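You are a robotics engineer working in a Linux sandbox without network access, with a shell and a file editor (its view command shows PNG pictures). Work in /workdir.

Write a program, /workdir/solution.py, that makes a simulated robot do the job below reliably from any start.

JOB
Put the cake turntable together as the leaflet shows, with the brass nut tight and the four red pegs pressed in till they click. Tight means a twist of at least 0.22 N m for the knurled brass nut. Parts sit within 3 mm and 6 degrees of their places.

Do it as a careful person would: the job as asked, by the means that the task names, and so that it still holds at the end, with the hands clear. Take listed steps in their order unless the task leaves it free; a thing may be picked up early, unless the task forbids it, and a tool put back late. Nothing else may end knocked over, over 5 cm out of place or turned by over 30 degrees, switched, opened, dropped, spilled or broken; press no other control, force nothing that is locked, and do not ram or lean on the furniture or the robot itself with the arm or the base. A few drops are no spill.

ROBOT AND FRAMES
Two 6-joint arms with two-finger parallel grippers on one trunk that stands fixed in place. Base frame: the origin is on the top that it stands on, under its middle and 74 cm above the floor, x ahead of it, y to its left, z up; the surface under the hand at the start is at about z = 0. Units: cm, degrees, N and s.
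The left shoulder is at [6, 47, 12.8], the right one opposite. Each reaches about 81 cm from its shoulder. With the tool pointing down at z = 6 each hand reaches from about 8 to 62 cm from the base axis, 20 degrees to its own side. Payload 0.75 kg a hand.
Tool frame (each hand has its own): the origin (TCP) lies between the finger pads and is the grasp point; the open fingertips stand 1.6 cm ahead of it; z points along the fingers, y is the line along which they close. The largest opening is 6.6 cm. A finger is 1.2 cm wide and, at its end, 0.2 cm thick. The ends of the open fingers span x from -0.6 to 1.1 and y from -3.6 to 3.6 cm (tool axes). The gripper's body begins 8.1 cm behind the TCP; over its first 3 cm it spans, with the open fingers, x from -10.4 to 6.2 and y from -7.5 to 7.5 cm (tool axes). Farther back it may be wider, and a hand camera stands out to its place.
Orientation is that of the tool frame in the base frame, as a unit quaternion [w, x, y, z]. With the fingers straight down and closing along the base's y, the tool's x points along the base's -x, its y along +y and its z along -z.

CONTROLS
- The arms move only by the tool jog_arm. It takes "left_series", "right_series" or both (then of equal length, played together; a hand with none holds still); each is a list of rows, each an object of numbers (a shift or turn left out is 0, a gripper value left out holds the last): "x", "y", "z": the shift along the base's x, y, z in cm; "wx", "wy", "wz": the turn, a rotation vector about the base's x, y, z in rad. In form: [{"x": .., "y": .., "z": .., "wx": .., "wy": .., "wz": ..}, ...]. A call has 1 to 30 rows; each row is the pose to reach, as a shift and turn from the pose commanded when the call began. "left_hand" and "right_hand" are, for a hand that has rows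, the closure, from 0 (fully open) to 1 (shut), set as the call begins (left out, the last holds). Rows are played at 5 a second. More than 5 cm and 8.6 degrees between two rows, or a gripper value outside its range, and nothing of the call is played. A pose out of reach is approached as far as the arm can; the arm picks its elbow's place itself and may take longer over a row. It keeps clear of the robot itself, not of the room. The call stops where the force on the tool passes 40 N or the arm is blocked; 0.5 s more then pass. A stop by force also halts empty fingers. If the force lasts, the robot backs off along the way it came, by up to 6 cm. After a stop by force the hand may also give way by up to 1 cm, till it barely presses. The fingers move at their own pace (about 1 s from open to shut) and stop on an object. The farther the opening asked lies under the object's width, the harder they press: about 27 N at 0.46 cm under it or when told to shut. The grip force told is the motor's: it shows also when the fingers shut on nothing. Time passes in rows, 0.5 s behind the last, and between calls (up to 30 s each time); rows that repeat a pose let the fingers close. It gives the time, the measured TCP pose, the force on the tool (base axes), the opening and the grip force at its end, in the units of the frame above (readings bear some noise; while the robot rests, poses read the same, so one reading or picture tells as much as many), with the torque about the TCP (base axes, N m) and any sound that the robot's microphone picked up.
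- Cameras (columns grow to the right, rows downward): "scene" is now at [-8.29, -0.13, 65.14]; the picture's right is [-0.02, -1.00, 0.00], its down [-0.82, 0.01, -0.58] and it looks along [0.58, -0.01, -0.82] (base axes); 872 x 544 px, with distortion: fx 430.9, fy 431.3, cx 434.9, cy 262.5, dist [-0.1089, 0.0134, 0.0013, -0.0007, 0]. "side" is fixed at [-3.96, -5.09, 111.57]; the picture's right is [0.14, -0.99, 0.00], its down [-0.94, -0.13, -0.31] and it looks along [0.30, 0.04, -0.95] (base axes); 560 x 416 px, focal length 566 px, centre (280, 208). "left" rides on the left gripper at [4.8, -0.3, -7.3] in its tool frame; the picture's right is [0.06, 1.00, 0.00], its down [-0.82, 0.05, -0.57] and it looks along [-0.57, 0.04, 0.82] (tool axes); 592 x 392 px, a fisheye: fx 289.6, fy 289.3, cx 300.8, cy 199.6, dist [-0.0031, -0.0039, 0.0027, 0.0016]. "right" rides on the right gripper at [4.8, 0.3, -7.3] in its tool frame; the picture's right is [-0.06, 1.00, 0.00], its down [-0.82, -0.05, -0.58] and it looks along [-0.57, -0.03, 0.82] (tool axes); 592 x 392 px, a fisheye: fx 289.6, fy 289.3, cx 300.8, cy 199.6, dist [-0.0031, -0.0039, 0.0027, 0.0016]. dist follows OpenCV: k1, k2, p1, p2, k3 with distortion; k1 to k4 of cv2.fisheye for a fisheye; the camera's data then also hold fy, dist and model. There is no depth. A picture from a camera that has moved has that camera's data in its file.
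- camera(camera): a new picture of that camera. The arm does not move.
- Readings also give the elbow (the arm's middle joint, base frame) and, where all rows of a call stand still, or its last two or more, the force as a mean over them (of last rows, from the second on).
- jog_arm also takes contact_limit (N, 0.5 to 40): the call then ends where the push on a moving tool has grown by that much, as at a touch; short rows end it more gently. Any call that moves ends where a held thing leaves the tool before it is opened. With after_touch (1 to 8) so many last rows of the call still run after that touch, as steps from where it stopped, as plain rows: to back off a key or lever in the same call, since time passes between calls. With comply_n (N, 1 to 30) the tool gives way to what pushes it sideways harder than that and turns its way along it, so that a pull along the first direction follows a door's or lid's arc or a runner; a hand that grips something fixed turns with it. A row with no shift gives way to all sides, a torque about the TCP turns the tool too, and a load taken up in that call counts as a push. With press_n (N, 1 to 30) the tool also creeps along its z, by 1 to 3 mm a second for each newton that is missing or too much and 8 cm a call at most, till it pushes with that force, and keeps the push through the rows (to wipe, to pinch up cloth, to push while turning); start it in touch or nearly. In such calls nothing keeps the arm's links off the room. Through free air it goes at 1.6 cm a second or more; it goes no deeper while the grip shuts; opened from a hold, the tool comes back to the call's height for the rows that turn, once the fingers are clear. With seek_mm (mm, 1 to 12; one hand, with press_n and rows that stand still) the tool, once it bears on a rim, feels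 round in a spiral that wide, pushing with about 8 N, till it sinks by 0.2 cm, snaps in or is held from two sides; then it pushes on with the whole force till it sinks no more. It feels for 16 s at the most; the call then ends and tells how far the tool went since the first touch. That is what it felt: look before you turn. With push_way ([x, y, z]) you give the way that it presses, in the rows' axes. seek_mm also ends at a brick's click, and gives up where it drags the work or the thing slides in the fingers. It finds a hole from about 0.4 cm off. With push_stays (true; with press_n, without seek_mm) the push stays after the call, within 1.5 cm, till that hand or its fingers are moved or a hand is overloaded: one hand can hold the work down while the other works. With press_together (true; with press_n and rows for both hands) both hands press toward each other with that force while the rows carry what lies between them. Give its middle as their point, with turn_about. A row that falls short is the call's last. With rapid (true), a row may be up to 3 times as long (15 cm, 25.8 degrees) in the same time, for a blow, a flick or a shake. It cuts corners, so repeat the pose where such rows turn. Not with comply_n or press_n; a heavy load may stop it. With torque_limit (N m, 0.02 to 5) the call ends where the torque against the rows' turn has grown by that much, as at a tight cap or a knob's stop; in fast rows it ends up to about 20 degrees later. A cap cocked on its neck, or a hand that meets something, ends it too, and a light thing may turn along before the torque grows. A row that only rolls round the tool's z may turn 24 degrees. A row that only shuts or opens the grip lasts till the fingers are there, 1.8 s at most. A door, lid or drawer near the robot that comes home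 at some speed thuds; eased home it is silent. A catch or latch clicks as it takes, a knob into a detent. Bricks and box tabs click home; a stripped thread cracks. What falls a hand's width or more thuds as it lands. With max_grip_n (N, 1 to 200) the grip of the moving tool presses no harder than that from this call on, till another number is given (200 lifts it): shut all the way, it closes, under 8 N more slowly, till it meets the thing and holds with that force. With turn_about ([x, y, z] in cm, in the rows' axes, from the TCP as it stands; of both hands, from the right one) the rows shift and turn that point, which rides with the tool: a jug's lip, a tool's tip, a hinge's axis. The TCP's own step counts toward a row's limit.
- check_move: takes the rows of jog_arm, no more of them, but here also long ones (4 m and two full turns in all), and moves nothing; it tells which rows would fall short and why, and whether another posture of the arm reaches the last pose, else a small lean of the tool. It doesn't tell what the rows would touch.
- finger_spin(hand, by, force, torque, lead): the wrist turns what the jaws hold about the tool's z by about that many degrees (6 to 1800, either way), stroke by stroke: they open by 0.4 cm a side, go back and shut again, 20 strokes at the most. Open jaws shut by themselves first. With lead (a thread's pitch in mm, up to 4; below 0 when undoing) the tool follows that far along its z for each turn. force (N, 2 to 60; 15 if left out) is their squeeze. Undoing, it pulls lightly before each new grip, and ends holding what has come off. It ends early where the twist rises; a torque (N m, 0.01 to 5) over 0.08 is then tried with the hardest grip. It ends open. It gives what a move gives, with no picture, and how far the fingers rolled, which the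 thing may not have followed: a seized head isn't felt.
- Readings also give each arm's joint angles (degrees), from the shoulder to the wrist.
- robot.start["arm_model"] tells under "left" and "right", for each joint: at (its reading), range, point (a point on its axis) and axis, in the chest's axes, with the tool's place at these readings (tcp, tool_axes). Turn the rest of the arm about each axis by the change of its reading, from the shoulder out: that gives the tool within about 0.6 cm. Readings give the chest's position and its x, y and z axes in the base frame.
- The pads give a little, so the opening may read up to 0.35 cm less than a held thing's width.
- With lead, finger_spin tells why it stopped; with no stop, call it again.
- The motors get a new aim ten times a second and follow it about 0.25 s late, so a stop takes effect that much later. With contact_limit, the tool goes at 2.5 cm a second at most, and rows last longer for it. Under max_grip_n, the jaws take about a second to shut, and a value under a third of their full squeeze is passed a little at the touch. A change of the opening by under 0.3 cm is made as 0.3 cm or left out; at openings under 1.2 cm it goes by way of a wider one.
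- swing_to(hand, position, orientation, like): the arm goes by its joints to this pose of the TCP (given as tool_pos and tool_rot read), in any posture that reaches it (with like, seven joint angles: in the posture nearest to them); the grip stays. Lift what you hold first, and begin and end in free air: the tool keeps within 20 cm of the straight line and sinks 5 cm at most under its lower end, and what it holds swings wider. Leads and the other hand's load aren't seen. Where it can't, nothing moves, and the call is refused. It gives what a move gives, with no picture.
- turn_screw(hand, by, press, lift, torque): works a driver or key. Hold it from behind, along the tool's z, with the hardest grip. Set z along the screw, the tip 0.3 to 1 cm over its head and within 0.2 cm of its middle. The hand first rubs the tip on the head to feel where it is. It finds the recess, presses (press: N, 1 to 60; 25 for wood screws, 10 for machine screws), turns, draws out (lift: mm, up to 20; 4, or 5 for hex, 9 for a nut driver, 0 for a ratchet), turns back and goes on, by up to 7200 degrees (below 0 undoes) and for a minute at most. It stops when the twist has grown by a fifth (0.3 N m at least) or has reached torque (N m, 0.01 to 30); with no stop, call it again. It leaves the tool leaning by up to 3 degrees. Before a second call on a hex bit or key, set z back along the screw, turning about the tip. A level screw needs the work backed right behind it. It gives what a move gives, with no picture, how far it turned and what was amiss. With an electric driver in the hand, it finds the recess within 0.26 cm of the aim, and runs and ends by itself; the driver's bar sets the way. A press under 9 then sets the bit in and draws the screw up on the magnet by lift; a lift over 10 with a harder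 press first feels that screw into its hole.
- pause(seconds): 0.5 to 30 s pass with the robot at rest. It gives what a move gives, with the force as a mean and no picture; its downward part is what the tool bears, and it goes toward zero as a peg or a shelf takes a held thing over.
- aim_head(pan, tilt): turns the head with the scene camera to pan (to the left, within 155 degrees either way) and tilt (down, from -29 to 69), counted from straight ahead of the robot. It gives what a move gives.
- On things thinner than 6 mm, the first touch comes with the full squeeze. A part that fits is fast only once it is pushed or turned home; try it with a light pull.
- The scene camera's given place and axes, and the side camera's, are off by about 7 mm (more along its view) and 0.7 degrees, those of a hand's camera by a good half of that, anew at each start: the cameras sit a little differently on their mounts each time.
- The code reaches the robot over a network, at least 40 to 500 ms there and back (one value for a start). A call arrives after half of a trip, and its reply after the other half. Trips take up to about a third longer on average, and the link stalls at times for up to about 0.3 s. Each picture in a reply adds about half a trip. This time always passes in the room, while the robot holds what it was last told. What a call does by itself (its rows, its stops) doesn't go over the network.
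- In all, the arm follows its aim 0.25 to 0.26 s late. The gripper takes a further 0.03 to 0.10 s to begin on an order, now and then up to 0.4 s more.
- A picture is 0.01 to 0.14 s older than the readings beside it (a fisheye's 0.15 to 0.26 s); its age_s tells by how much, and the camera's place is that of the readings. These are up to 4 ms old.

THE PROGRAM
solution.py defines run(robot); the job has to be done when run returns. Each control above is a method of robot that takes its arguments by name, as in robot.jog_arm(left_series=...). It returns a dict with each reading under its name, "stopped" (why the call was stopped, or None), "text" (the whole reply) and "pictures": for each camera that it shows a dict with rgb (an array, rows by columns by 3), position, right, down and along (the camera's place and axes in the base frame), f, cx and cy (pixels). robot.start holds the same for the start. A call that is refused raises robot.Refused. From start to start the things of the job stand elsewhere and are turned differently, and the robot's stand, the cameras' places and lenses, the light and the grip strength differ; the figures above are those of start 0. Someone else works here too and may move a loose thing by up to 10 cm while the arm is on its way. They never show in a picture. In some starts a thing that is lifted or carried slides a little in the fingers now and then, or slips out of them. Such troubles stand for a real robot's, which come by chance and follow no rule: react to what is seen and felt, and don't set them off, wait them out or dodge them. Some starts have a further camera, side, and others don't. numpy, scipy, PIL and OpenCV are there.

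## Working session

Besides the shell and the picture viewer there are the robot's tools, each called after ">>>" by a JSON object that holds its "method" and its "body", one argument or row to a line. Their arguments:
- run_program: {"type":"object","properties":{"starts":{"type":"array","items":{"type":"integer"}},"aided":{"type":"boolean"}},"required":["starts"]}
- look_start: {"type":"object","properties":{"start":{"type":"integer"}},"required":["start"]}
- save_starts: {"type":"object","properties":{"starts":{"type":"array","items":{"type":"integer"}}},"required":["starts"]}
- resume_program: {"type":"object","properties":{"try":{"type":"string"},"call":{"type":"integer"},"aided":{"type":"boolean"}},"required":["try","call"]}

Start 0 reads:
time: 0.0
left_tool_pos: [27.47, 8.83, 27.79]
left_tool_rot: [-0.004, 0.003, 1.0, 0.006]
left_contact_force: [-0.2, -0.5, 0.0]
left_wrist_torque: [-0.01, -0.01, -0.06]
left_opening: 6.6
left_grasp_force: 0.1
left_joint angles: [60.7, 18.9, 0.0, 54.7, 0.0, 107.3, 60.4]
left_elbow: [13.5, 33.59, 39.3]
right_tool_pos: [30.9, -17.12, 28.36]
right_tool_rot: [-0.004, -0.002, 1.0, -0.005]
right_contact_force: [-0.5, -1.1, 0.0]
right_wrist_torque: [-0.04, 0.0, 0.02]
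right_opening: 6.6
right_grasp_force: 0.1
right_joint angles: [50.2, 7.6, 0.0, 69.8, 0.0, 103.4, 49.9]
right_elbow: [12.28, -39.39, 41.81]
chest position: [0.01, 0.01, 12.8]
chest axes: [[1.0, 0.0004, 0.0], [-0.0004, 1.0, 0.0], [0.0, 0.0, 1.0]]
head pan, tilt: [-0.9, 54.7]
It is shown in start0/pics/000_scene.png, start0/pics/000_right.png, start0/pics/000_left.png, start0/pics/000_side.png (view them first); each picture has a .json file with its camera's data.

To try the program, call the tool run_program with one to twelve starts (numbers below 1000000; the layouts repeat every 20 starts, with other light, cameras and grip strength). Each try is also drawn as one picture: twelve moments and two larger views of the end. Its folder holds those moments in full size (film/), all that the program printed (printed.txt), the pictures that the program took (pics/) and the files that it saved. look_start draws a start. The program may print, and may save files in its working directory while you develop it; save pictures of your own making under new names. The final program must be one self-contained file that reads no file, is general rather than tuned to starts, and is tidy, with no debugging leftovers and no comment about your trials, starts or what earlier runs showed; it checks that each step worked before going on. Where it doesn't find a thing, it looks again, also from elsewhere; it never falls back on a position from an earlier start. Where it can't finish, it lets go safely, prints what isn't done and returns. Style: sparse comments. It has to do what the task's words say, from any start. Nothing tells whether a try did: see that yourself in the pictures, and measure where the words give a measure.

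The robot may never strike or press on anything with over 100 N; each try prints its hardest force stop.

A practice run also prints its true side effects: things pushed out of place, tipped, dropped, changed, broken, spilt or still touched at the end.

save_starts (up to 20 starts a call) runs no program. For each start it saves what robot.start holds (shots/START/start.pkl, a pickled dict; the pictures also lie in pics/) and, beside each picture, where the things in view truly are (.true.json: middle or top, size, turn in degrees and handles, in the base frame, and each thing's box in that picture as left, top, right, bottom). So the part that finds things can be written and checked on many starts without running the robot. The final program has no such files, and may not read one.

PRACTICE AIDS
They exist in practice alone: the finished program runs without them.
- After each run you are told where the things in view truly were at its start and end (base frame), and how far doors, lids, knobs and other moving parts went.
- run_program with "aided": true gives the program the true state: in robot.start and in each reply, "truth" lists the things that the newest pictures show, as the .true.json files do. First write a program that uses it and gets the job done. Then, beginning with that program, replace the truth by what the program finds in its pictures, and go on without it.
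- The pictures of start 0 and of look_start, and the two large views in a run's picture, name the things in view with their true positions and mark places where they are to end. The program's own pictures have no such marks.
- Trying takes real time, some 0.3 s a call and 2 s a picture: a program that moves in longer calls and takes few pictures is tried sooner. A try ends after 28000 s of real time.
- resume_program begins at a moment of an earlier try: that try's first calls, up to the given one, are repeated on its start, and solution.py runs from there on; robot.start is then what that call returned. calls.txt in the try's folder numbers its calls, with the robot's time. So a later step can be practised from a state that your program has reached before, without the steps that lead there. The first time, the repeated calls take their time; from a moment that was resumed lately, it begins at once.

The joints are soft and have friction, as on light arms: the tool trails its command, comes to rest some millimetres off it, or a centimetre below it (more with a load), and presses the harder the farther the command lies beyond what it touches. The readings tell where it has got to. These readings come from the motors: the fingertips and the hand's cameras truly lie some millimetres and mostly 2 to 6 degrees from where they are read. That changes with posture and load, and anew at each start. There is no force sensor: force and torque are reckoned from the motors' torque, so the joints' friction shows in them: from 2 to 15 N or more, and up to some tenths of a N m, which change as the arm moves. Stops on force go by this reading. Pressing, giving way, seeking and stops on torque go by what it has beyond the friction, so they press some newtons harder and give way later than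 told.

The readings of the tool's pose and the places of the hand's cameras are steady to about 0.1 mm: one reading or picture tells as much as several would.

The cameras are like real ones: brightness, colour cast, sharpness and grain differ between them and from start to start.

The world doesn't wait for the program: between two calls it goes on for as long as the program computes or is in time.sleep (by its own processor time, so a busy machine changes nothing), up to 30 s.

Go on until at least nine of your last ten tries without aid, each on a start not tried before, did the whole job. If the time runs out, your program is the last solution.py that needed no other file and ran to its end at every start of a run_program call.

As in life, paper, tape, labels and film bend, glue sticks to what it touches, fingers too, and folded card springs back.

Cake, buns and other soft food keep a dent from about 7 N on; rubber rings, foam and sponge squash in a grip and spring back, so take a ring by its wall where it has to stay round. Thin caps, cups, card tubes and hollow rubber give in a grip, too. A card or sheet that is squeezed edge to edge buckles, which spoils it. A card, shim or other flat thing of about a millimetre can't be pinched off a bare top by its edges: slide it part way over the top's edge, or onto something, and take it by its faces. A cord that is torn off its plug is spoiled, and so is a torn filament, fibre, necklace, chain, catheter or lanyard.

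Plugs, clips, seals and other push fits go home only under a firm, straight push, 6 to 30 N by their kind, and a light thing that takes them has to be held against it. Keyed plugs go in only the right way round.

```bash
cd /workdir; ls -laR . | head -50; cat start0/pics/*.json; nproc; free -g; python3 --version; pip list 2>/dev/null
```

```text
.:
total 16
drwxr-xr-x  4 agent agent 4096 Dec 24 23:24 .
drwxr-xr-x 22 root  root  4096 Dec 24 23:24 ..
drwxr-xr-x  2 agent agent 4096 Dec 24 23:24 pics
drwxr-xr-x  3 agent agent 4096 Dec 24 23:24 start0

./pics:
total 8
drwxr-xr-x 2 agent agent 4096 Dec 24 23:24 .
drwxr-xr-x 4 agent agent 4096 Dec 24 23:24 ..

./start0:
total 12
drwxr-xr-x 3 agent agent 4096 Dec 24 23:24 .
drwxr-xr-x 4 agent agent 4096 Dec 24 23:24 ..
drwxr-xr-x 2 agent agent 4096 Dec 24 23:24 pics

./start0/pics:
total 1576
drwxr-xr-x 2 agent agent   4096 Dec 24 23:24 .
drwxr-xr-x 3 agent agent   4096 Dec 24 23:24 ..
-rw-r--r-- 1 agent agent    270 Jan  1  1970 000_left.json
-rw-r--r-- 1 agent agent 319953 Jan  1  1970 000_left.png
-rw-r--r-- 1 agent agent    273 Jan  1  1970 000_right.json
-rw-r--r-- 1 agent agent 323634 Jan  1  1970 000_right.png
-rw-r--r-- 1 agent agent    275 Jan  1  1970 000_scene.json
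-rw-r--r-- 1 agent agent 603095 Jan  1  1970 000_scene.png
-rw-r--r-- 1 agent agent    194 Jan  1  1970 000_side.json
-rw-r--r-- 1 agent agent 327729 Jan  1  1970 000_side.png
{"position": [22.65, 8.38, 35.07], "right": [-0.0555, 0.9984, 0.012], "down": [0.8212, 0.0388, 0.5692], "along": [0.5679, 0.0415, -0.8221], "f": 289.6, "cx": 300.8, "cy": 199.6, "fy": 289.3, "dist": [-0.0031, -0.0039, 0.0027, 0.0016], "model": "fisheye", "age_s": 0.171}{"position": [26.13, -16.77, 35.63], "right": [0.0539, 0.9985, -0.0116], "down": [0.822, -0.0378, 0.5683], "along": [0.567, -0.0401, -0.8227], "f": 289.6, "cx": 300.8, "cy": 199.6, "fy": 289.3, "dist": [-0.0031, -0.0039, 0.0027, 0.0016], "model": "fisheye", "age_s": 0.208}{"position": [-8.29, -0.13, 65.14], "right": [-0.0161, -0.9999, 0.0], "down": [-0.8156, 0.0132, -0.5784], "along": [0.5784, -0.0093, -0.8157], "f": 430.9, "cx": 434.9, "cy": 262.5, "fy": 431.3, "dist": [-0.1089, 0.0134, 0.0013, -0.0007, 0], "model": "radial", "age_s": 0.136}{"position": [-3.96, -5.09, 111.57], "right": [0.1407, -0.99, 0.0], "down": [-0.9423, -0.1339, -0.3068], "along": [0.3038, 0.0432, -0.9518], "f": 565.6, "cx": 280.0, "cy": 208.0, "age_s": 0.137}2
               total        used        free      shared  buff/cache   available
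Mem:               3           0           3           0           0           3
Swap:              0           0           0
Python 3.13.15
```

View /workdir/start0/pics/000_scene.png

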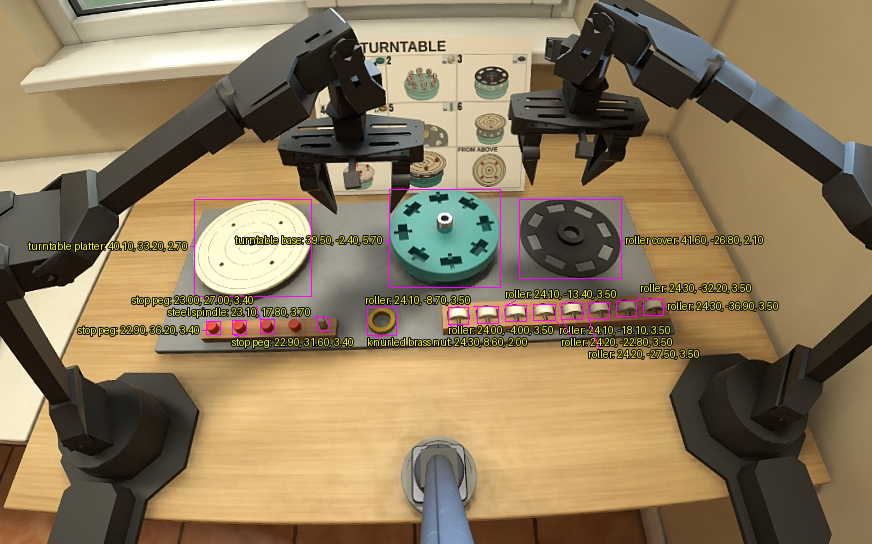

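View /workdir/start0/pics/000_right.png

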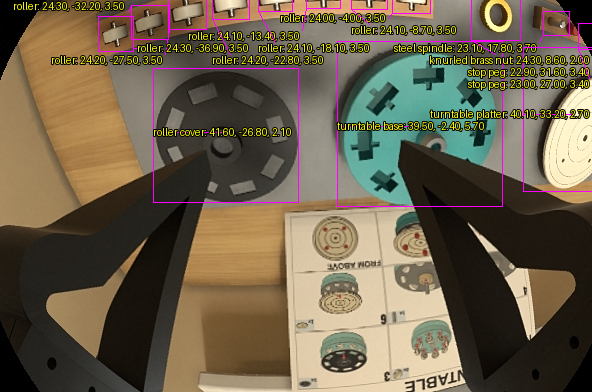

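View /workdir/start0/pics/000_left.png

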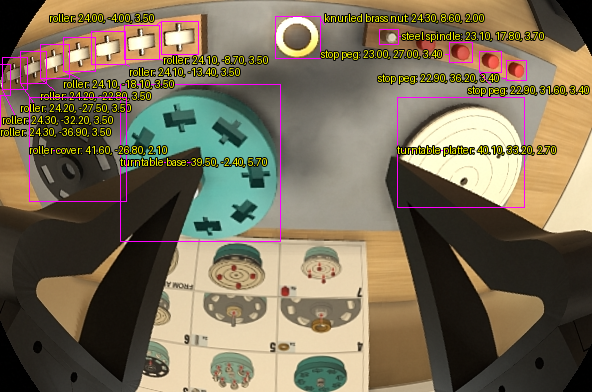

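View /workdir/start0/pics/000_side.png

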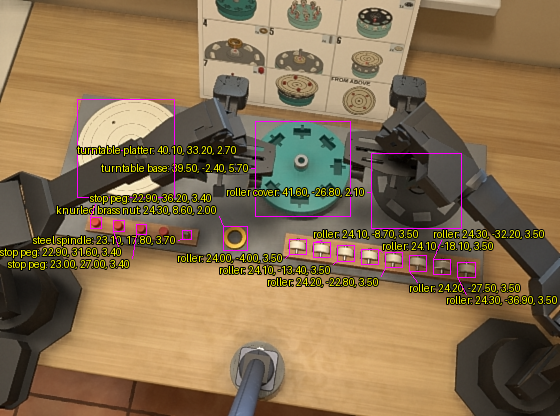

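>>> {"method": "save_starts", "body": {
  "starts": [0,1,2,3,4,5,6,7,8,9,10,11,12,13,14,15,16,17,18,19]
}}

```text
shots/0: start.pkl, pics/000_scene.true.json, pics/000_right.true.json, pics/000_left.true.json, pics/000_side.true.json
shots/1: start.pkl, pics/000_scene.true.json, pics/000_right.true.json, pics/000_left.true.json, pics/000_side.true.json
shots/2: start.pkl, pics/000_scene.true.json, pics/000_right.true.json, pics/000_left.true.json, pics/000_side.true.json
shots/3: start.pkl, pics/000_scene.true.json, pics/000_right.true.json, pics/000_left.true.json, pics/000_side.true.json
shots/4: start.pkl, pics/000_scene.true.json, pics/000_right.true.json, pics/000_left.true.json, pics/000_side.true.json
shots/5: start.pkl, pics/000_scene.true.json, pics/000_right.true.json, pics/000_left.true.json, pics/000_side.true.json
shots/6: start.pkl, pics/000_scene.true.json, pics/000_right.true.json, pics/000_left.true.json, pics/000_side.true.json
shots/7: start.pkl, pics/000_scene.true.json, pics/000_right.true.json, pics/000_left.true.json, pics/000_side.true.json
shots/8: start.pkl, pics/000_scene.true.json, pics/000_right.true.json, pics/000_left.true.json, pics/000_side.true.json
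shots/9: start.pkl, pics/000_scene.true.json, pics/000_right.true.json, pics/000_left.true.json, pics/000_side.true.json
shots/10: start.pkl, pics/000_scene.true.json, pics/000_right.true.json, pics/000_left.true.json, pics/000_side.true.json
shots/11: start.pkl, pics/000_scene.true.json, pics/000_right.true.json, pics/000_left.true.json, pics/000_side.true.json
shots/12: start.pkl, pics/000_scene.true.json, pics/000_right.true.json, pics/000_left.true.json, pics/000_side.true.json
shots/13: start.pkl, pics/000_scene.true.json, pics/000_right.true.json, pics/000_left.true.json, pics/000_side.true.json
shots/14: start.pkl, pics/000_scene.true.json, pics/000_right.true.json, pics/000_left.true.json, pics/000_side.true.json
shots/15: start.pkl, pics/000_scene.true.json, pics/000_right.true.json, pics/000_left.true.json, pics/000_side.true.json
shots/16: start.pkl, pics/000_scene.true.json, pics/000_right.true.json, pics/000_left.true.json, pics/000_side.true.json
shots/17: start.pkl, pics/000_scene.true.json, pics/000_right.true.json, pics/000_left.true.json, pics/000_side.true.json
shots/18: start.pkl, pics/000_scene.true.json, pics/000_right.true.json, pics/000_left.true.json, pics/000_side.true.json
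shots/19: start.pkl, pics/000_scene.true.json, pics/000_right.true.json, pics/000_left.true.json, pics/000_side.true.json
```

```bash
cd /workdir; ls -R shots/0; cat shots/0/pics/000_scene.true.json; python3 -c "
import pickle
d=pickle.load(open('shots/0/start.pkl','rb'))
for k,v in d.items():
    if k=='pictures':
        for c,p in v.items(): print(c,{a:(b if a!='rgb' else b.shape) for a,b in p.items()})
    else: print(k,':',v)
"; python3 -c "
import numpy, scipy, cv2, PIL; print(numpy.__version__, scipy.__version__, cv2.__version__, PIL.__version__)
import matplotlib"
```

```text
shots/0:
pics
start.pkl

shots/0/pics:
000_left.json
000_left.png
000_left.true.json
000_right.json
000_right.png
000_right.true.json
000_scene.json
000_scene.png
000_scene.true.json
000_side.json
000_side.png
000_side.true.json
{"time_s": 0.0, "things": [{"name": "turntable base", "centre": [39.5, -2.4, 5.7], "size": [19.4, 19.4, 8.5], "yaw": -84.0, "tilt": 0, "foot_top_z": [1.4, 9.9], "box": [389, 189, 500, 287]}, {"name": "roller", "centre": [24.0, -4.0, 3.5], "size": [3.0, 3.2, 3.2], "yaw": 0.0, "tilt": 0, "foot_top_z": [1.9, 5.1], "box": [448, 307, 468, 324]}, {"name": "roller", "centre": [24.1, -8.7, 3.5], "size": [3.0, 3.2, 3.2], "yaw": 0.0, "tilt": 0, "foot_top_z": [1.9, 5.1], "box": [477, 306, 498, 323]}, {"name": "roller", "centre": [24.1, -13.4, 3.5], "size": [3.0, 3.2, 3.2], "yaw": 0.0, "tilt": 0, "foot_top_z": [1.9, 5.1], "box": [505, 305, 526, 321]}, {"name": "roller", "centre": [24.1, -18.1, 3.5], "size": [3.0, 3.2, 3.2], "yaw": 0.0, "tilt": 0, "foot_top_z": [1.9, 5.1], "box": [533, 304, 555, 320]}, {"name": "roller", "centre": [24.2, -22.8, 3.5], "size": [3.0, 3.2, 3.2], "yaw": 0.0, "tilt": 0, "foot_top_z": [1.9, 5.1], "box": [561, 303, 582, 319]}, {"name": "roller", "centre":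 [24.2, -27.5, 3.5], "size": [3.0, 3.2, 3.2], "yaw": 0.0, "tilt": 0, "foot_top_z": [1.9, 5.1], "box": [588, 302, 609, 318]}, {"name": "roller", "centre": [24.3, -32.2, 3.5], "size": [3.0, 3.2, 3.2], "yaw": 0.0, "tilt": 0, "foot_top_z": [1.9, 5.1], "box": [616, 301, 636, 316]}, {"name": "roller", "centre": [24.3, -36.9, 3.5], "size": [3.0, 3.2, 3.2], "yaw": 0.0, "tilt": 0, "foot_top_z": [1.9, 5.1], "box": [643, 299, 663, 315]}, {"name": "roller cover", "centre": [41.6, -26.8, 2.1], "size": [19.4, 19.4, 1.4], "yaw": -80.0, "tilt": 0, "foot_top_z": [1.4, 2.8], "box": [519, 199, 621, 278]}, {"name": "steel spindle", "centre": [23.1, 17.8, 3.7], "size": [1.2, 1.2, 3.8], "yaw": -90.0, "tilt": 0, "foot_top_z": [1.8, 5.6], "box": [317, 316, 328, 330]}, {"name": "turntable platter", "centre": [40.1, 33.2, 2.7], "size": [22.0, 22.0, 2.6], "yaw": -90.0, "tilt": 0, "foot_top_z": [1.4, 4.0], "box": [194, 199, 311, 296]}, {"name": "knurled brass nut", "centre": [24.3, 8.6, 2.0], "size": [4.6, 4.4, 1.2], "yaw": -90.0, "tilt": 0, "foot_top_z": [1.4, 2.6], "box": [367, 307, 396, 335]}, {"name": "stop peg", "centre": [22.9, 36.2, 3.4], "size": [1.8, 1.8, 2.2], "yaw": -90.0, "tilt": 0, "foot_top_z": [2.3, 4.5], "box": [206, 321, 220, 334]}, {"name": "stop peg", "centre": [22.9, 31.6, 3.4], "size": [1.8, 1.8, 2.2], "yaw": -90.0, "tilt": 0, "foot_top_z": [2.3, 4.5], "box": [232, 320, 246, 334]}, {"name": "stop peg", "centre": [23.0, 27.0, 3.4], "size": [1.8, 1.8, 2.2], "yaw": -90.0, "tilt": 0, "foot_top_z": [2.3, 4.5], "box": [260, 319, 274, 333]}]}stopped : None
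text : time: 0.0
left_tool_pos: [27.47, 8.83, 27.79]
left_tool_rot: [-0.004, 0.003, 1.0, 0.006]
left_contact_force: [-0.2, -0.5, 0.0]
left_wrist_torque: [-0.01, -0.01, -0.06]
left_opening: 6.6
left_grasp_force: 0.1
left_joint angles: [60.7, 18.9, 0.0, 54.7, 0.0, 107.3, 60.4]
left_elbow: [13.5, 33.59, 39.3]
right_tool_pos: [30.9, -17.12, 28.36]
right_tool_rot: [-0.004, -0.002, 1.0, -0.005]
right_contact_force: [-0.5, -1.1, 0.0]
right_wrist_torque: [-0.04, 0.0, 0.02]
right_opening: 6.6
right_grasp_force: 0.1
right_joint angles: [50.2, 7.6, 0.0, 69.8, 0.0, 103.4, 49.9]
right_elbow: [12.28, -39.39, 41.81]
chest position: [0.01, 0.01, 12.8]
chest axes: [[1.0, 0.0004, 0.0], [-0.0004, 1.0, 0.0], [0.0, 0.0, 1.0]]
head pan, tilt: [-0.9, 54.7]
time : 0.0
left_tool_pos : [27.47, 8.83, 27.79]
left_tool_rot : [-0.004, 0.003, 1.0, 0.006]
left_contact_force : [-0.2, -0.5, 0.0]
left_wrist_torque : [-0.01, -0.01, -0.06]
left_opening : 6.6
left_grasp_force : 0.1
left_joint angles : [60.7, 18.9, 0.0, 54.7, 0.0, 107.3, 60.4]
left_elbow : [13.5, 33.59, 39.3]
right_tool_pos : [30.9, -17.12, 28.36]
right_tool_rot : [-0.004, -0.002, 1.0, -0.005]
right_contact_force : [-0.5, -1.1, 0.0]
right_wrist_torque : [-0.04, 0.0, 0.02]
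right_opening : 6.6
right_grasp_force : 0.1
right_joint angles : [50.2, 7.6, 0.0, 69.8, 0.0, 103.4, 49.9]
right_elbow : [12.28, -39.39, 41.81]
chest position : [0.01, 0.01, 12.8]
chest axes : [[1.0, 0.0004, 0.0], [-0.0004, 1.0, 0.0], [0.0, 0.0, 1.0]]
head pan, tilt : [-0.9, 54.7]
scene {'position': array([-8.29, -0.13, 65.14]), 'right': array([-0.0161, -0.9999,  0.    ]), 'down': array([-0.8156,  0.0132, -0.5784]), 'along': array([ 0.5784, -0.0093, -0.8157]), 'f': 430.9, 'cx': 434.9, 'cy': 262.5, 'fy': 431.3, 'dist': array([-0.1089,  0.0134,  0.0013, -0.0007,  0.    ]), 'model': 'radial', 'age_s': 0.136, 'rgb': (544, 872, 3)}
right {'position': array([ 26.13, -16.77,  35.63]), 'right': array([ 0.0539,  0.9985, -0.0116]), 'down': array([ 0.822 , -0.0378,  0.5683]), 'along': array([ 0.567 , -0.0401, -0.8227]), 'f': 289.6, 'cx': 300.8, 'cy': 199.6, 'fy': 289.3, 'dist': array([-0.0031, -0.0039,  0.0027,  0.0016]), 'model': 'fisheye', 'age_s': 0.208, 'rgb': (392, 592, 3)}
left {'position': array([22.65,  8.38, 35.07]), 'right': array([-0.0555,  0.9984,  0.012 ]), 'down': array([0.8212, 0.0388, 0.5692]), 'along': array([ 0.5679,  0.0415, -0.8221]), 'f': 289.6, 'cx': 300.8, 'cy': 199.6, 'fy': 289.3, 'dist': array([-0.0031, -0.0039,  0.0027,  0.0016]), 'model': 'fisheye', 'age_s': 0.171, 'rgb': (392, 592, 3)}
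side {'position': array([ -3.96,  -5.09, 111.57]), 'right': array([ 0.1407, -0.99  ,  0.    ]), 'down': array([-0.9423, -0.1339, -0.3068]), 'along': array([ 0.3038,  0.0432, -0.9518]), 'f': 565.6, 'cx': 280.0, 'cy': 208.0, 'age_s': 0.137, 'rgb': (416, 560, 3)}
arm_model : {'left': {'at': [60.67, 18.87, 0.0, 54.68, 0.03, 107.31, 60.35], 'range': [[-175.0, 175.0], [-104.0, 70.0], [0.0, 0.0], [2.0, 178.0], [-175.0, 175.0], [-105.0, 126.0], [-175.0, 175.0]], 'point': [[6.0, 47.0, -4.8], [6.0, 47.0, 0.0], [6.0, 47.0, 0.0], [13.51, 33.63, 26.47], [22.91, 16.91, 32.13], [27.61, 8.54, 34.96], [27.53, 8.68, 24.49]], 'axis': [[0.0, 0.0, -1.0], [0.8718, 0.4899, 0.0], [0.0, 0.0, 0.0], [0.8718, 0.4899, 0.0], [-0.4698, 0.8361, -0.2832], [0.8719, 0.4897, -0.0005], [0.0078, -0.0129, 0.9999]], 'slides': [False, False, False, False, False, False, False], 'tcp': [27.46, 8.8, 14.99], 'tool_axes': [[-1.0, 0.0049, 0.007], [0.0049, 0.9999, 0.0128], [-0.007, 0.0128, -0.9999]]}, 'right': {'at': [50.19, 7.57, 0.0, 69.8, 0.03, 103.39, 49.86], 'range': [[-175.0, 175.0], [-104.0, 70.0], [0.0, 0.0], [2.0, 178.0], [-175.0, 175.0], [-105.0, 126.0], [-175.0, 175.0]], 'point': [[6.0, -47.0, -4.8], [6.0, -47.0, 0.0], [6.0, -47.0, 0.0], [12.31, -39.43, 28.96], [24.81, -24.44, 33.33], [31.05, -16.94, 35.52], [30.96, -17.05, 25.04]], 'axis': [[0.0, 0.0, 1.0], [-0.7681, 0.6403, 0.0], [0.0, 0.0, 0.0], [-0.7681, 0.6403, 0.0], [0.6248, 0.7496, 0.2187], [-0.7682, 0.6402, 0.0005], [-0.0089, -0.0098, -0.9999]], 'slides': [False, False, False, False, False, False, False], 'tcp': [30.88, -17.14, 15.54], 'tool_axes': [[-1.0, -0.0049, 0.0081], [-0.005, 0.9999, -0.0098], [-0.0081, -0.0098, -0.9999]]}}
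2.3.5 1.16.1 4.12.0 12.3.0Traceback (most recent call last):
  File "<string>", line 3, in <module>
    import matplotlib
ModuleNotFoundError: No module named 'matplotlib'
```

```bash
cd /workdir; cat > mont.py <<'E'
import sys,numpy as np,cv2
def mont(files,cols,scale=1.0,out='m.png',crop=None):
    ims=[]
    for f in files:
        im=cv2.imread(f) if isinstance(f,str) else f
        if im is None: continue
        if crop: im=im[crop[1]:crop[3],crop[0]:crop[2]]
        im=cv2.resize(im,None,fx=scale,fy=scale,interpolation=cv2.INTER_AREA if scale<1 else cv2.INTER_CUBIC)
        if isinstance(f,str): cv2.putText(im,f[-28:],(3,14),0,0.45,(0,255,0),1)
        ims.append(im)
    h=max(i.shape[0] for i in ims);w=max(i.shape[1] for i in ims)
    rows=(len(ims)+cols-1)//cols
    M=np.zeros((rows*h,cols*w,3),np.uint8)
    for k,i in enumerate(ims): M[k//cols*h:k//cols*h+i.shape[0],k%cols*w:k%cols*w+i.shape[1]]=i
    cv2.imwrite(out,M)
if __name__=='__main__':
    mont(sys.argv[4:],int(sys.argv[2]),float(sys.argv[3]),sys.argv[1])
E
python3 mont.py m1.png 3 0.72 $(for i in 0 1 2 3 4 5 6 7 8 9 10 11; do echo shots/$i/pics/000_scene.png; done)
python3 mont.py m2.png 3 0.72 $(for i in 12 13 14 15 16 17 18 19; do echo shots/$i/pics/000_scene.png; done)
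python3 - <<'E'
import json,glob,pickle
for s in range(20):
    th={}
    for f in glob.glob(f'shots/{s}/pics/*.true.json'):
        for t in json.load(open(f))['things']:
            th[(t['name'],tuple(t['centre']))]=t
    d=pickle.load(open(f'shots/{s}/start.pkl','rb'))
    print('==',s,list(d['pictures']),d['left_tool_pos'],d['right_tool_pos'],d['pictures']['scene']['position'],d['head pan, tilt'],d['arm_model']['left']['point'][0])
    names={}
    for (n,c),t in sorted(th.items()): names.setdefault(n,[]).append(t)
    for n,l in names.items():
        l.sort(key=lambda t:t['centre'][1])
        print('  ',n,len(l),l[0]['size'],l[0]['yaw'],l[0]['centre'],l[-1]['centre'] if len(l)>1 else '')
E
```

```text
== 0 ['scene', 'right', 'left', 'side'] [27.47, 8.83, 27.79] [30.9, -17.12, 28.36] [-8.29 -0.13 65.14] [-0.9, 54.7] [6.0, 47.0, -4.8]
   knurled brass nut 1 [4.6, 4.4, 1.2] -90.0 [24.3, 8.6, 2.0] 
   roller 8 [3.0, 3.2, 3.2] 0.0 [24.3, -36.9, 3.5] [24.0, -4.0, 3.5]
   roller cover 1 [19.4, 19.4, 1.4] -80.0 [41.6, -26.8, 2.1] 
   steel spindle 1 [1.2, 1.2, 3.8] -90.0 [23.1, 17.8, 3.7] 
   stop peg 3 [1.8, 1.8, 2.2] -90.0 [23.0, 27.0, 3.4] [22.9, 36.2, 3.4]
   turntable base 1 [19.4, 19.4, 8.5] -84.0 [39.5, -2.4, 5.7] 
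   turntable platter 1 [22.0, 22.0, 2.6] -90.0 [40.1, 33.2, 2.7] 
== 1 ['scene', 'right', 'left', 'side'] [34.51, 7.37, 25.2] [31.27, -16.37, 25.26] [-7.86  1.13 65.78] [7.9, 50.0] [6.0, 47.0, -4.8]
   knurled brass nut 1 [4.6, 4.4, 1.2] -90.0 [23.5, 8.1, 2.0] 
   roller 8 [3.0, 3.2, 3.2] 0.0 [23.0, -37.3, 3.5] [23.1, -4.4, 3.5]
   roller cover 1 [19.4, 19.4, 1.4] -80.0 [40.4, -27.4, 2.1] 
   steel spindle 1 [1.2, 1.2, 3.8] -90.0 [22.4, 17.4, 3.7] 
   stop peg 3 [1.8, 1.8, 2.2] -90.0 [22.4, 26.6, 3.4] [22.4, 35.8, 3.4]
   turntable base 1 [19.4, 19.4, 8.5] -90.0 [40.3, 2.6, 5.7] 
   turntable platter 1 [22.0, 22.0, 2.6] -90.0 [39.6, 32.6, 2.7] 
== 2 ['scene', 'right', 'left', 'side'] [28.07, 6.64, 28.95] [28.76, -20.56, 29.97] [-8.86  0.54 64.54] [4.3, 59.3] [6.0, 47.0, -4.8]
   knurled brass nut 1 [4.6, 4.4, 1.2] -89.0 [23.6, 8.0, 2.0] 
   roller 8 [3.0, 3.2, 3.2] 1.0 [23.8, -37.5, 3.5] [23.4, -4.6, 3.5]
   roller cover 1 [19.4, 19.4, 1.4] -79.0 [41.1, -27.3, 2.1] 
   steel spindle 1 [1.2, 1.2, 3.8] -89.0 [22.3, 17.3, 3.7] 
   stop peg 3 [1.8, 1.8, 2.2] -89.0 [22.2, 26.5, 3.4] [22.0, 35.7, 3.4]
   turntable base 1 [19.4, 19.4, 8.5] -89.0 [40.5, 2.7, 5.7] 
   turntable platter 1 [22.0, 22.0, 2.6] -89.0 [39.3, 32.7, 2.7] 
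== 3 ['scene', 'right', 'left', 'side'] [34.2, 8.56, 25.18] [31.19, -16.53, 25.23] [-8.810e+00 -1.000e-02  6.456e+01] [-0.1, 59.1] [6.0, 47.0, -4.8]
   knurled brass nut 1 [4.6, 4.4, 1.2] -90.0 [20.4, 8.5, 2.0] 
   roller 8 [3.0, 3.2, 3.2] 0.0 [20.0, -36.9, 3.5] [20.0, -4.0, 3.5]
   roller cover 1 [19.4, 19.4, 1.4] -80.0 [37.4, -27.0, 2.1] 
   steel spindle 1 [1.2, 1.2, 3.8] -90.0 [19.2, 17.8, 3.7] 
   stop peg 3 [1.8, 1.8, 2.2] -90.0 [19.2, 27.0, 3.4] [19.2, 36.2, 3.4]
   turntable base 1 [19.4, 19.4, 8.5] -90.0 [37.2, 3.0, 5.7] 
   turntable platter 1 [22.0, 22.0, 2.6] -90.0 [36.4, 33.0, 2.7] 
== 4 ['scene', 'right', 'left', 'side'] [27.61, 8.38, 27.99] [35.04, -22.68, 25.27] [-8.06 -0.77 65.47] [-5.6, 52.3] [6.0, 47.0, -4.8]
   knurled brass nut 1 [4.6, 4.4, 1.2] -91.0 [24.9, 7.8, 2.0] 
   roller 8 [3.0, 3.2, 3.2] -1.0 [24.0, -37.6, 3.5] [24.4, -4.7, 3.5]
   roller cover 1 [19.4, 19.4, 1.4] -81.0 [41.5, -27.9, 2.1] 
   steel spindle 1 [1.2, 1.2, 3.8] -91.0 [23.9, 17.1, 3.7] 
   stop peg 3 [1.8, 1.8, 2.2] -91.0 [24.0, 26.3, 3.4] [24.1, 35.5, 3.4]
   turntable base 1 [19.4, 19.4, 8.5] -91.0 [41.7, 2.1, 5.7] 
   turntable platter 1 [22.0, 22.0, 2.6] -91.0 [41.2, 32.1, 2.7] 
== 5 ['scene', 'right', 'left', 'side'] [33.95, 9.6, 25.14] [31.64, -15.53, 25.24] [-8.51 -0.34 64.89] [-2.7, 56.6] [6.0, 47.0, -4.8]
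   knurled brass nut 1 [4.6, 4.4, 1.2] -90.0 [25.4, 8.5, 2.0] 
   roller 8 [3.0, 3.2, 3.2] 0.0 [25.0, -36.9, 3.5] [25.0, -4.0, 3.5]
   roller cover 1 [19.4, 19.4, 1.4] -80.0 [42.4, -27.0, 2.1] 
   steel spindle 1 [1.2, 1.2, 3.8] -90.0 [24.2, 17.8, 3.7] 
   stop peg 3 [1.8, 1.8, 2.2] -90.0 [24.2, 27.0, 3.4] [24.2, 36.2, 3.4]
   turntable base 1 [19.4, 19.4, 8.5] -90.0 [42.2, 3.0, 5.7] 
   turntable platter 1 [22.0, 22.0, 2.6] -90.0 [41.4, 33.0, 2.7] 
== 6 ['scene', 'right', 'left', 'side'] [34.29, 8.18, 25.17] [38.82, -28.12, 25.27] [-8.61 -0.4  64.78] [-3.1, 57.4] [6.0, 47.0, -4.8]
   knurled brass nut 1 [4.6, 4.4, 1.2] -90.0 [20.4, 8.5, 2.0] 
   roller 8 [3.0, 3.2, 3.2] 0.0 [20.0, -36.9, 3.5] [20.0, -4.0, 3.5]
   roller cover 1 [19.4, 19.4, 1.4] -80.0 [37.4, -27.0, 2.1] 
   steel spindle 1 [1.2, 1.2, 3.8] -90.0 [19.2, 17.8, 3.7] 
   stop peg 3 [1.8, 1.8, 2.2] -90.0 [19.2, 27.0, 3.4] [19.2, 36.2, 3.4]
   turntable base 1 [19.4, 19.4, 8.5] -90.0 [37.2, 3.0, 5.7] 
   turntable platter 1 [22.0, 22.0, 2.6] -90.0 [36.4, 33.0, 2.7] 
== 7 ['scene', 'right', 'left', 'side'] [34.37, 7.85, 25.12] [30.77, -17.29, 28.27] [-8.13 -0.44 65.34] [-3.1, 53.2] [6.0, 47.0, -4.8]
   knurled brass nut 1 [4.6, 4.4, 1.2] -90.0 [25.4, 8.5, 2.0] 
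   roller 8 [3.0, 3.2, 3.2] 0.0 [25.0, -36.9, 3.5] [25.0, -4.0, 3.5]
   roller cover 1 [19.4, 19.4, 1.4] -80.0 [42.4, -27.0, 2.1] 
   steel spindle 1 [1.2, 1.2, 3.8] -90.0 [24.2, 17.8, 3.7] 
   stop peg 3 [1.8, 1.8, 2.2] -90.0 [24.2, 27.0, 3.4] [24.2, 36.2, 3.4]
   turntable base 1 [19.4, 19.4, 8.5] -90.0 [42.2, 3.0, 5.7] 
   turntable platter 1 [22.0, 22.0, 2.6] -90.0 [41.4, 33.0, 2.7] 
== 8 ['scene', 'right', 'left', 'side'] [34.25, 8.42, 25.25] [29.84, -18.84, 25.41] [-8.57  0.36 64.83] [2.8, 57.0] [6.0, 47.0, -4.8]
   knurled brass nut 1 [4.6, 4.4, 1.2] -91.0 [23.4, 7.5, 2.0] 
   roller 8 [3.0, 3.2, 3.2] -1.0 [21.9, -37.9, 3.5] [22.7, -5.0, 3.5]
   roller cover 1 [19.4, 19.4, 1.4] -81.0 [39.5, -28.4, 2.1] 
   steel spindle 1 [1.2, 1.2, 3.8] -91.0 [22.4, 16.8, 3.7] 
   stop peg 3 [1.8, 1.8, 2.2] -91.0 [22.7, 26.0, 3.4] [22.9, 35.2, 3.4]
   turntable base 1 [19.4, 19.4, 8.5] -86.0 [38.8, 7.2, 5.7] 
   turntable platter 1 [22.0, 22.0, 2.6] -91.0 [40.0, 31.6, 2.7] 
== 9 ['scene', 'right', 'left', 'side'] [39.55, 46.96, 24.68] [40.53, -38.37, 25.3] [-7.97 -0.58 65.55] [-4.1, 51.7] [6.0, 47.0, -4.8]
   knurled brass nut 1 [4.6, 4.4, 1.2] -90.0 [25.1, 2.7, 2.0] 
   roller 8 [3.0, 3.2, 3.2] 0.0 [24.4, -42.7, 3.5] [24.6, -9.8, 3.5]
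   roller cover 1 [19.4, 19.4, 1.4] -80.0 [41.8, -32.9, 2.1] 
   steel spindle 1 [1.2, 1.2, 3.8] -90.0 [23.9, 12.1, 3.7] 
   stop peg 3 [1.8, 1.8, 2.2] -90.0 [24.0, 21.3, 3.4] [24.1, 30.5, 3.4]
   turntable base 1 [19.4, 19.4, 8.5] -90.0 [41.8, -2.9, 5.7] 
   turntable platter 1 [22.0, 22.0, 2.6] -90.0 [41.2, 27.1, 2.7] 
== 10 ['scene', 'right', 'left', 'side'] [34.45, 7.39, 25.1] [31.61, -15.62, 25.3] [-7.61  0.83 66.09] [5.7, 48.0] [6.0, 47.0, -4.8]
   knurled brass nut 1 [4.6, 4.4, 1.2] -90.0 [25.4, 8.5, 2.0] 
   roller 8 [3.0, 3.2, 3.2] 0.0 [25.0, -36.9, 3.5] [25.0, -4.0, 3.5]
   roller cover 1 [19.4, 19.4, 1.4] -80.0 [42.4, -27.0, 2.1] 
   steel spindle 1 [1.2, 1.2, 3.8] -90.0 [24.2, 17.8, 3.7] 
   stop peg 3 [1.8, 1.8, 2.2] -90.0 [24.2, 27.0, 3.4] [24.2, 36.2, 3.4]
   turntable base 1 [19.4, 19.4, 8.5] -90.0 [42.2, 3.0, 5.7] 
   turntable platter 1 [22.0, 22.0, 2.6] -90.0 [41.4, 33.0, 2.7] 
== 11 ['scene', 'right', 'left', 'side'] [27.72, 8.02, 27.41] [31.57, -15.76, 25.39] [-8.11  0.22 65.34] [1.6, 53.1] [6.0, 47.0, -4.8]
   knurled brass nut 1 [4.6, 4.4, 1.2] -90.0 [25.4, 8.5, 2.0] 
   roller 8 [3.0, 3.2, 3.2] 0.0 [25.0, -36.9, 3.5] [25.0, -4.0, 3.5]
   roller cover 1 [19.4, 19.4, 1.4] -80.0 [42.4, -27.0, 2.1] 
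   steel spindle 1 [1.2, 1.2, 3.8] -90.0 [24.2, 17.8, 3.7] 
   stop peg 3 [1.8, 1.8, 2.2] -90.0 [24.2, 27.0, 3.4] [24.2, 36.2, 3.4]
   turntable base 1 [19.4, 19.4, 8.5] -90.0 [42.4, 0.3, 5.7] 
   turntable platter 1 [22.0, 22.0, 2.6] -90.0 [41.4, 33.0, 2.7] 
== 12 ['scene', 'right', 'left', 'side'] [34.01, 9.28, 25.16] [28.71, -20.69, 29.47] [-8.4   0.44 65.02] [3.4, 55.5] [6.0, 47.0, -4.8]
   knurled brass nut 1 [4.6, 4.4, 1.2] -91.0 [24.0, 8.3, 2.0] 
   roller 8 [3.0, 3.2, 3.2] -1.0 [22.6, -37.1, 3.5] [23.3, -4.2, 3.5]
   roller cover 1 [19.4, 19.4, 1.4] -81.0 [40.2, -27.6, 2.1] 
   steel spindle 1 [1.2, 1.2, 3.8] -91.0 [23.0, 17.6, 3.7] 
   stop peg 3 [1.8, 1.8, 2.2] -91.0 [23.2, 26.8, 3.4] [23.4, 36.0, 3.4]
   turntable base 1 [19.4, 19.4, 8.5] -91.0 [40.7, 2.4, 5.7] 
   turntable platter 1 [22.0, 22.0, 2.6] -91.0 [40.5, 32.4, 2.7] 
== 13 ['scene', 'right', 'left', 'side'] [27.79, 7.58, 27.91] [29.75, -18.95, 25.28] [-7.49  0.79 66.26] [5.3, 46.7] [6.0, 47.0, -4.8]
   knurled brass nut 1 [4.6, 4.4, 1.2] -90.0 [23.6, 8.2, 2.0] 
   roller 8 [3.0, 3.2, 3.2] 0.0 [23.4, -37.3, 3.5] [23.3, -4.4, 3.5]
   roller cover 1 [19.4, 19.4, 1.4] -80.0 [40.7, -27.3, 2.1] 
   steel spindle 1 [1.2, 1.2, 3.8] -90.0 [22.4, 17.5, 3.7] 
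   stop peg 3 [1.8, 1.8, 2.2] -90.0 [22.4, 26.7, 3.4] [22.3, 35.9, 3.4]
   turntable base 1 [19.4, 19.4, 8.5] -90.0 [40.5, 2.7, 5.7] 
   turntable platter 1 [22.0, 22.0, 2.6] -90.0 [39.6, 32.7, 2.7] 
== 14 ['scene', 'right', 'left', 'side'] [28.17, 6.04, 29.49] [31.77, -15.43, 25.3] [-7.25 -0.55 66.62] [-3.6, 44.4] [6.0, 47.0, -4.8]
   knurled brass nut 1 [4.6, 4.4, 1.2] -91.0 [25.1, 8.3, 2.0] 
   roller 8 [3.0, 3.2, 3.2] -1.0 [24.2, -37.1, 3.5] [24.5, -4.2, 3.5]
   roller cover 1 [19.4, 19.4, 1.4] -81.0 [41.7, -27.4, 2.1] 
   steel spindle 1 [1.2, 1.2, 3.8] -91.0 [24.0, 17.6, 3.7] 
   stop peg 3 [1.8, 1.8, 2.2] -91.0 [24.1, 26.8, 3.4] [24.2, 36.0, 3.4]
   turntable base 1 [19.4, 19.4, 8.5] -91.0 [41.8, 2.6, 5.7] 
   turntable platter 1 [22.0, 22.0, 2.6] -91.0 [41.4, 32.6, 2.7] 
== 15 ['scene', 'right', 'left', 'side'] [34.05, 9.13, 25.2] [33.27, -25.18, 25.4] [-8.78  0.24 64.61] [1.9, 58.7] [6.0, 47.0, -4.8]
   knurled brass nut 1 [4.6, 4.4, 1.2] -92.0 [24.1, 7.6, 2.0] 
   roller 8 [3.0, 3.2, 3.2] -2.0 [22.0, -37.8, 3.5] [23.2, -4.9, 3.5]
   roller cover 1 [19.4, 19.4, 1.4] -82.0 [39.7, -28.6, 2.1] 
   steel spindle 1 [1.2, 1.2, 3.8] -92.0 [23.3, 16.9, 3.7] 
   stop peg 3 [1.8, 1.8, 2.2] -92.0 [23.7, 26.1, 3.4] [24.0, 35.3, 3.4]
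   turntable base 1 [19.4, 19.4, 8.5] -92.0 [40.7, 1.4, 5.7] 
   turntable platter 1 [22.0, 22.0, 2.6] -92.0 [41.1, 31.4, 2.7] 
== 16 ['scene', 'right', 'left', 'side'] [34.74, 6.2, 25.09] [31.37, -16.25, 29.33] [-9.22  1.05 64.24] [8.8, 61.7] [6.0, 47.0, -4.8]
   knurled brass nut 1 [4.6, 4.4, 1.2] -90.0 [20.4, 8.5, 2.0] 
   roller 8 [3.0, 3.2, 3.2] 0.0 [20.0, -36.9, 3.5] [20.0, -4.0, 3.5]
   roller cover 1 [19.4, 19.4, 1.4] -80.0 [37.4, -27.0, 2.1] 
   steel spindle 1 [1.2, 1.2, 3.8] -90.0 [19.2, 17.8, 3.7] 
   stop peg 3 [1.8, 1.8, 2.2] -90.0 [19.2, 27.0, 3.4] [19.2, 36.2, 3.4]
   turntable base 1 [19.4, 19.4, 8.5] -90.0 [37.2, 3.0, 5.7] 
   turntable platter 1 [22.0, 22.0, 2.6] -90.0 [36.4, 33.0, 2.7] 
== 17 ['scene', 'right', 'left', 'side'] [34.8, 5.92, 25.17] [34.79, -22.98, 25.3] [-8.06 -0.32 65.42] [-2.3, 52.6] [6.0, 47.0, -4.8]
   knurled brass nut 1 [4.6, 4.4, 1.2] -90.0 [20.4, 8.5, 2.0] 
   roller 8 [3.0, 3.2, 3.2] 0.0 [20.0, -36.9, 3.5] [20.0, -4.0, 3.5]
   roller cover 1 [19.4, 19.4, 1.4] -80.0 [37.4, -27.0, 2.1] 
   steel spindle 1 [1.2, 1.2, 3.8] -90.0 [19.2, 17.8, 3.7] 
   stop peg 3 [1.8, 1.8, 2.2] -90.0 [19.2, 27.0, 3.4] [19.2, 36.2, 3.4]
   turntable base 1 [19.4, 19.4, 8.5] -90.0 [37.2, 3.0, 5.7] 
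   turntable platter 1 [22.0, 22.0, 2.6] -90.0 [36.4, 33.0, 2.7] 
== 18 ['scene', 'right', 'left', 'side'] [33.56, 10.81, 25.19] [29.97, -18.52, 25.33] [-9.11  0.95 64.33] [7.9, 61.0] [6.0, 47.0, -4.8]
   knurled brass nut 1 [4.6, 4.4, 1.2] -90.0 [20.4, 8.5, 2.0] 
   roller 8 [3.0, 3.2, 3.2] 0.0 [20.0, -36.9, 3.5] [20.0, -4.0, 3.5]
   roller cover 1 [19.4, 19.4, 1.4] -80.0 [37.4, -27.0, 2.1] 
   steel spindle 1 [1.2, 1.2, 3.8] -90.0 [19.2, 17.8, 3.7] 
   stop peg 3 [1.8, 1.8, 2.2] -90.0 [19.2, 27.0, 3.4] [19.2, 36.2, 3.4]
   turntable base 1 [19.4, 19.4, 8.5] -90.0 [37.2, 3.0, 5.7] 
   turntable platter 1 [22.0, 22.0, 2.6] -90.0 [36.4, 33.0, 2.7] 
== 19 ['scene', 'right', 'left', 'side'] [28.25, 5.58, 27.45] [30.49, -17.88, 28.83] [-8.61  0.41 64.78] [3.2, 57.4] [6.0, 47.0, -4.8]
   knurled brass nut 1 [4.6, 4.4, 1.2] -90.0 [20.4, 8.5, 2.0] 
   roller 8 [3.0, 3.2, 3.2] 0.0 [20.0, -36.9, 3.5] [20.0, -4.0, 3.5]
   roller cover 1 [19.4, 19.4, 1.4] -80.0 [37.4, -27.0, 2.1] 
   steel spindle 1 [1.2, 1.2, 3.8] -90.0 [19.2, 17.8, 3.7] 
   stop peg 3 [1.8, 1.8, 2.2] -90.0 [19.2, 27.0, 3.4] [19.2, 36.2, 3.4]
   turntable base 1 [19.4, 19.4, 8.5] -90.0 [37.2, 3.0, 5.7] 
   turntable platter 1 [22.0, 22.0, 2.6] -90.0 [36.4, 33.0, 2.7] 
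```

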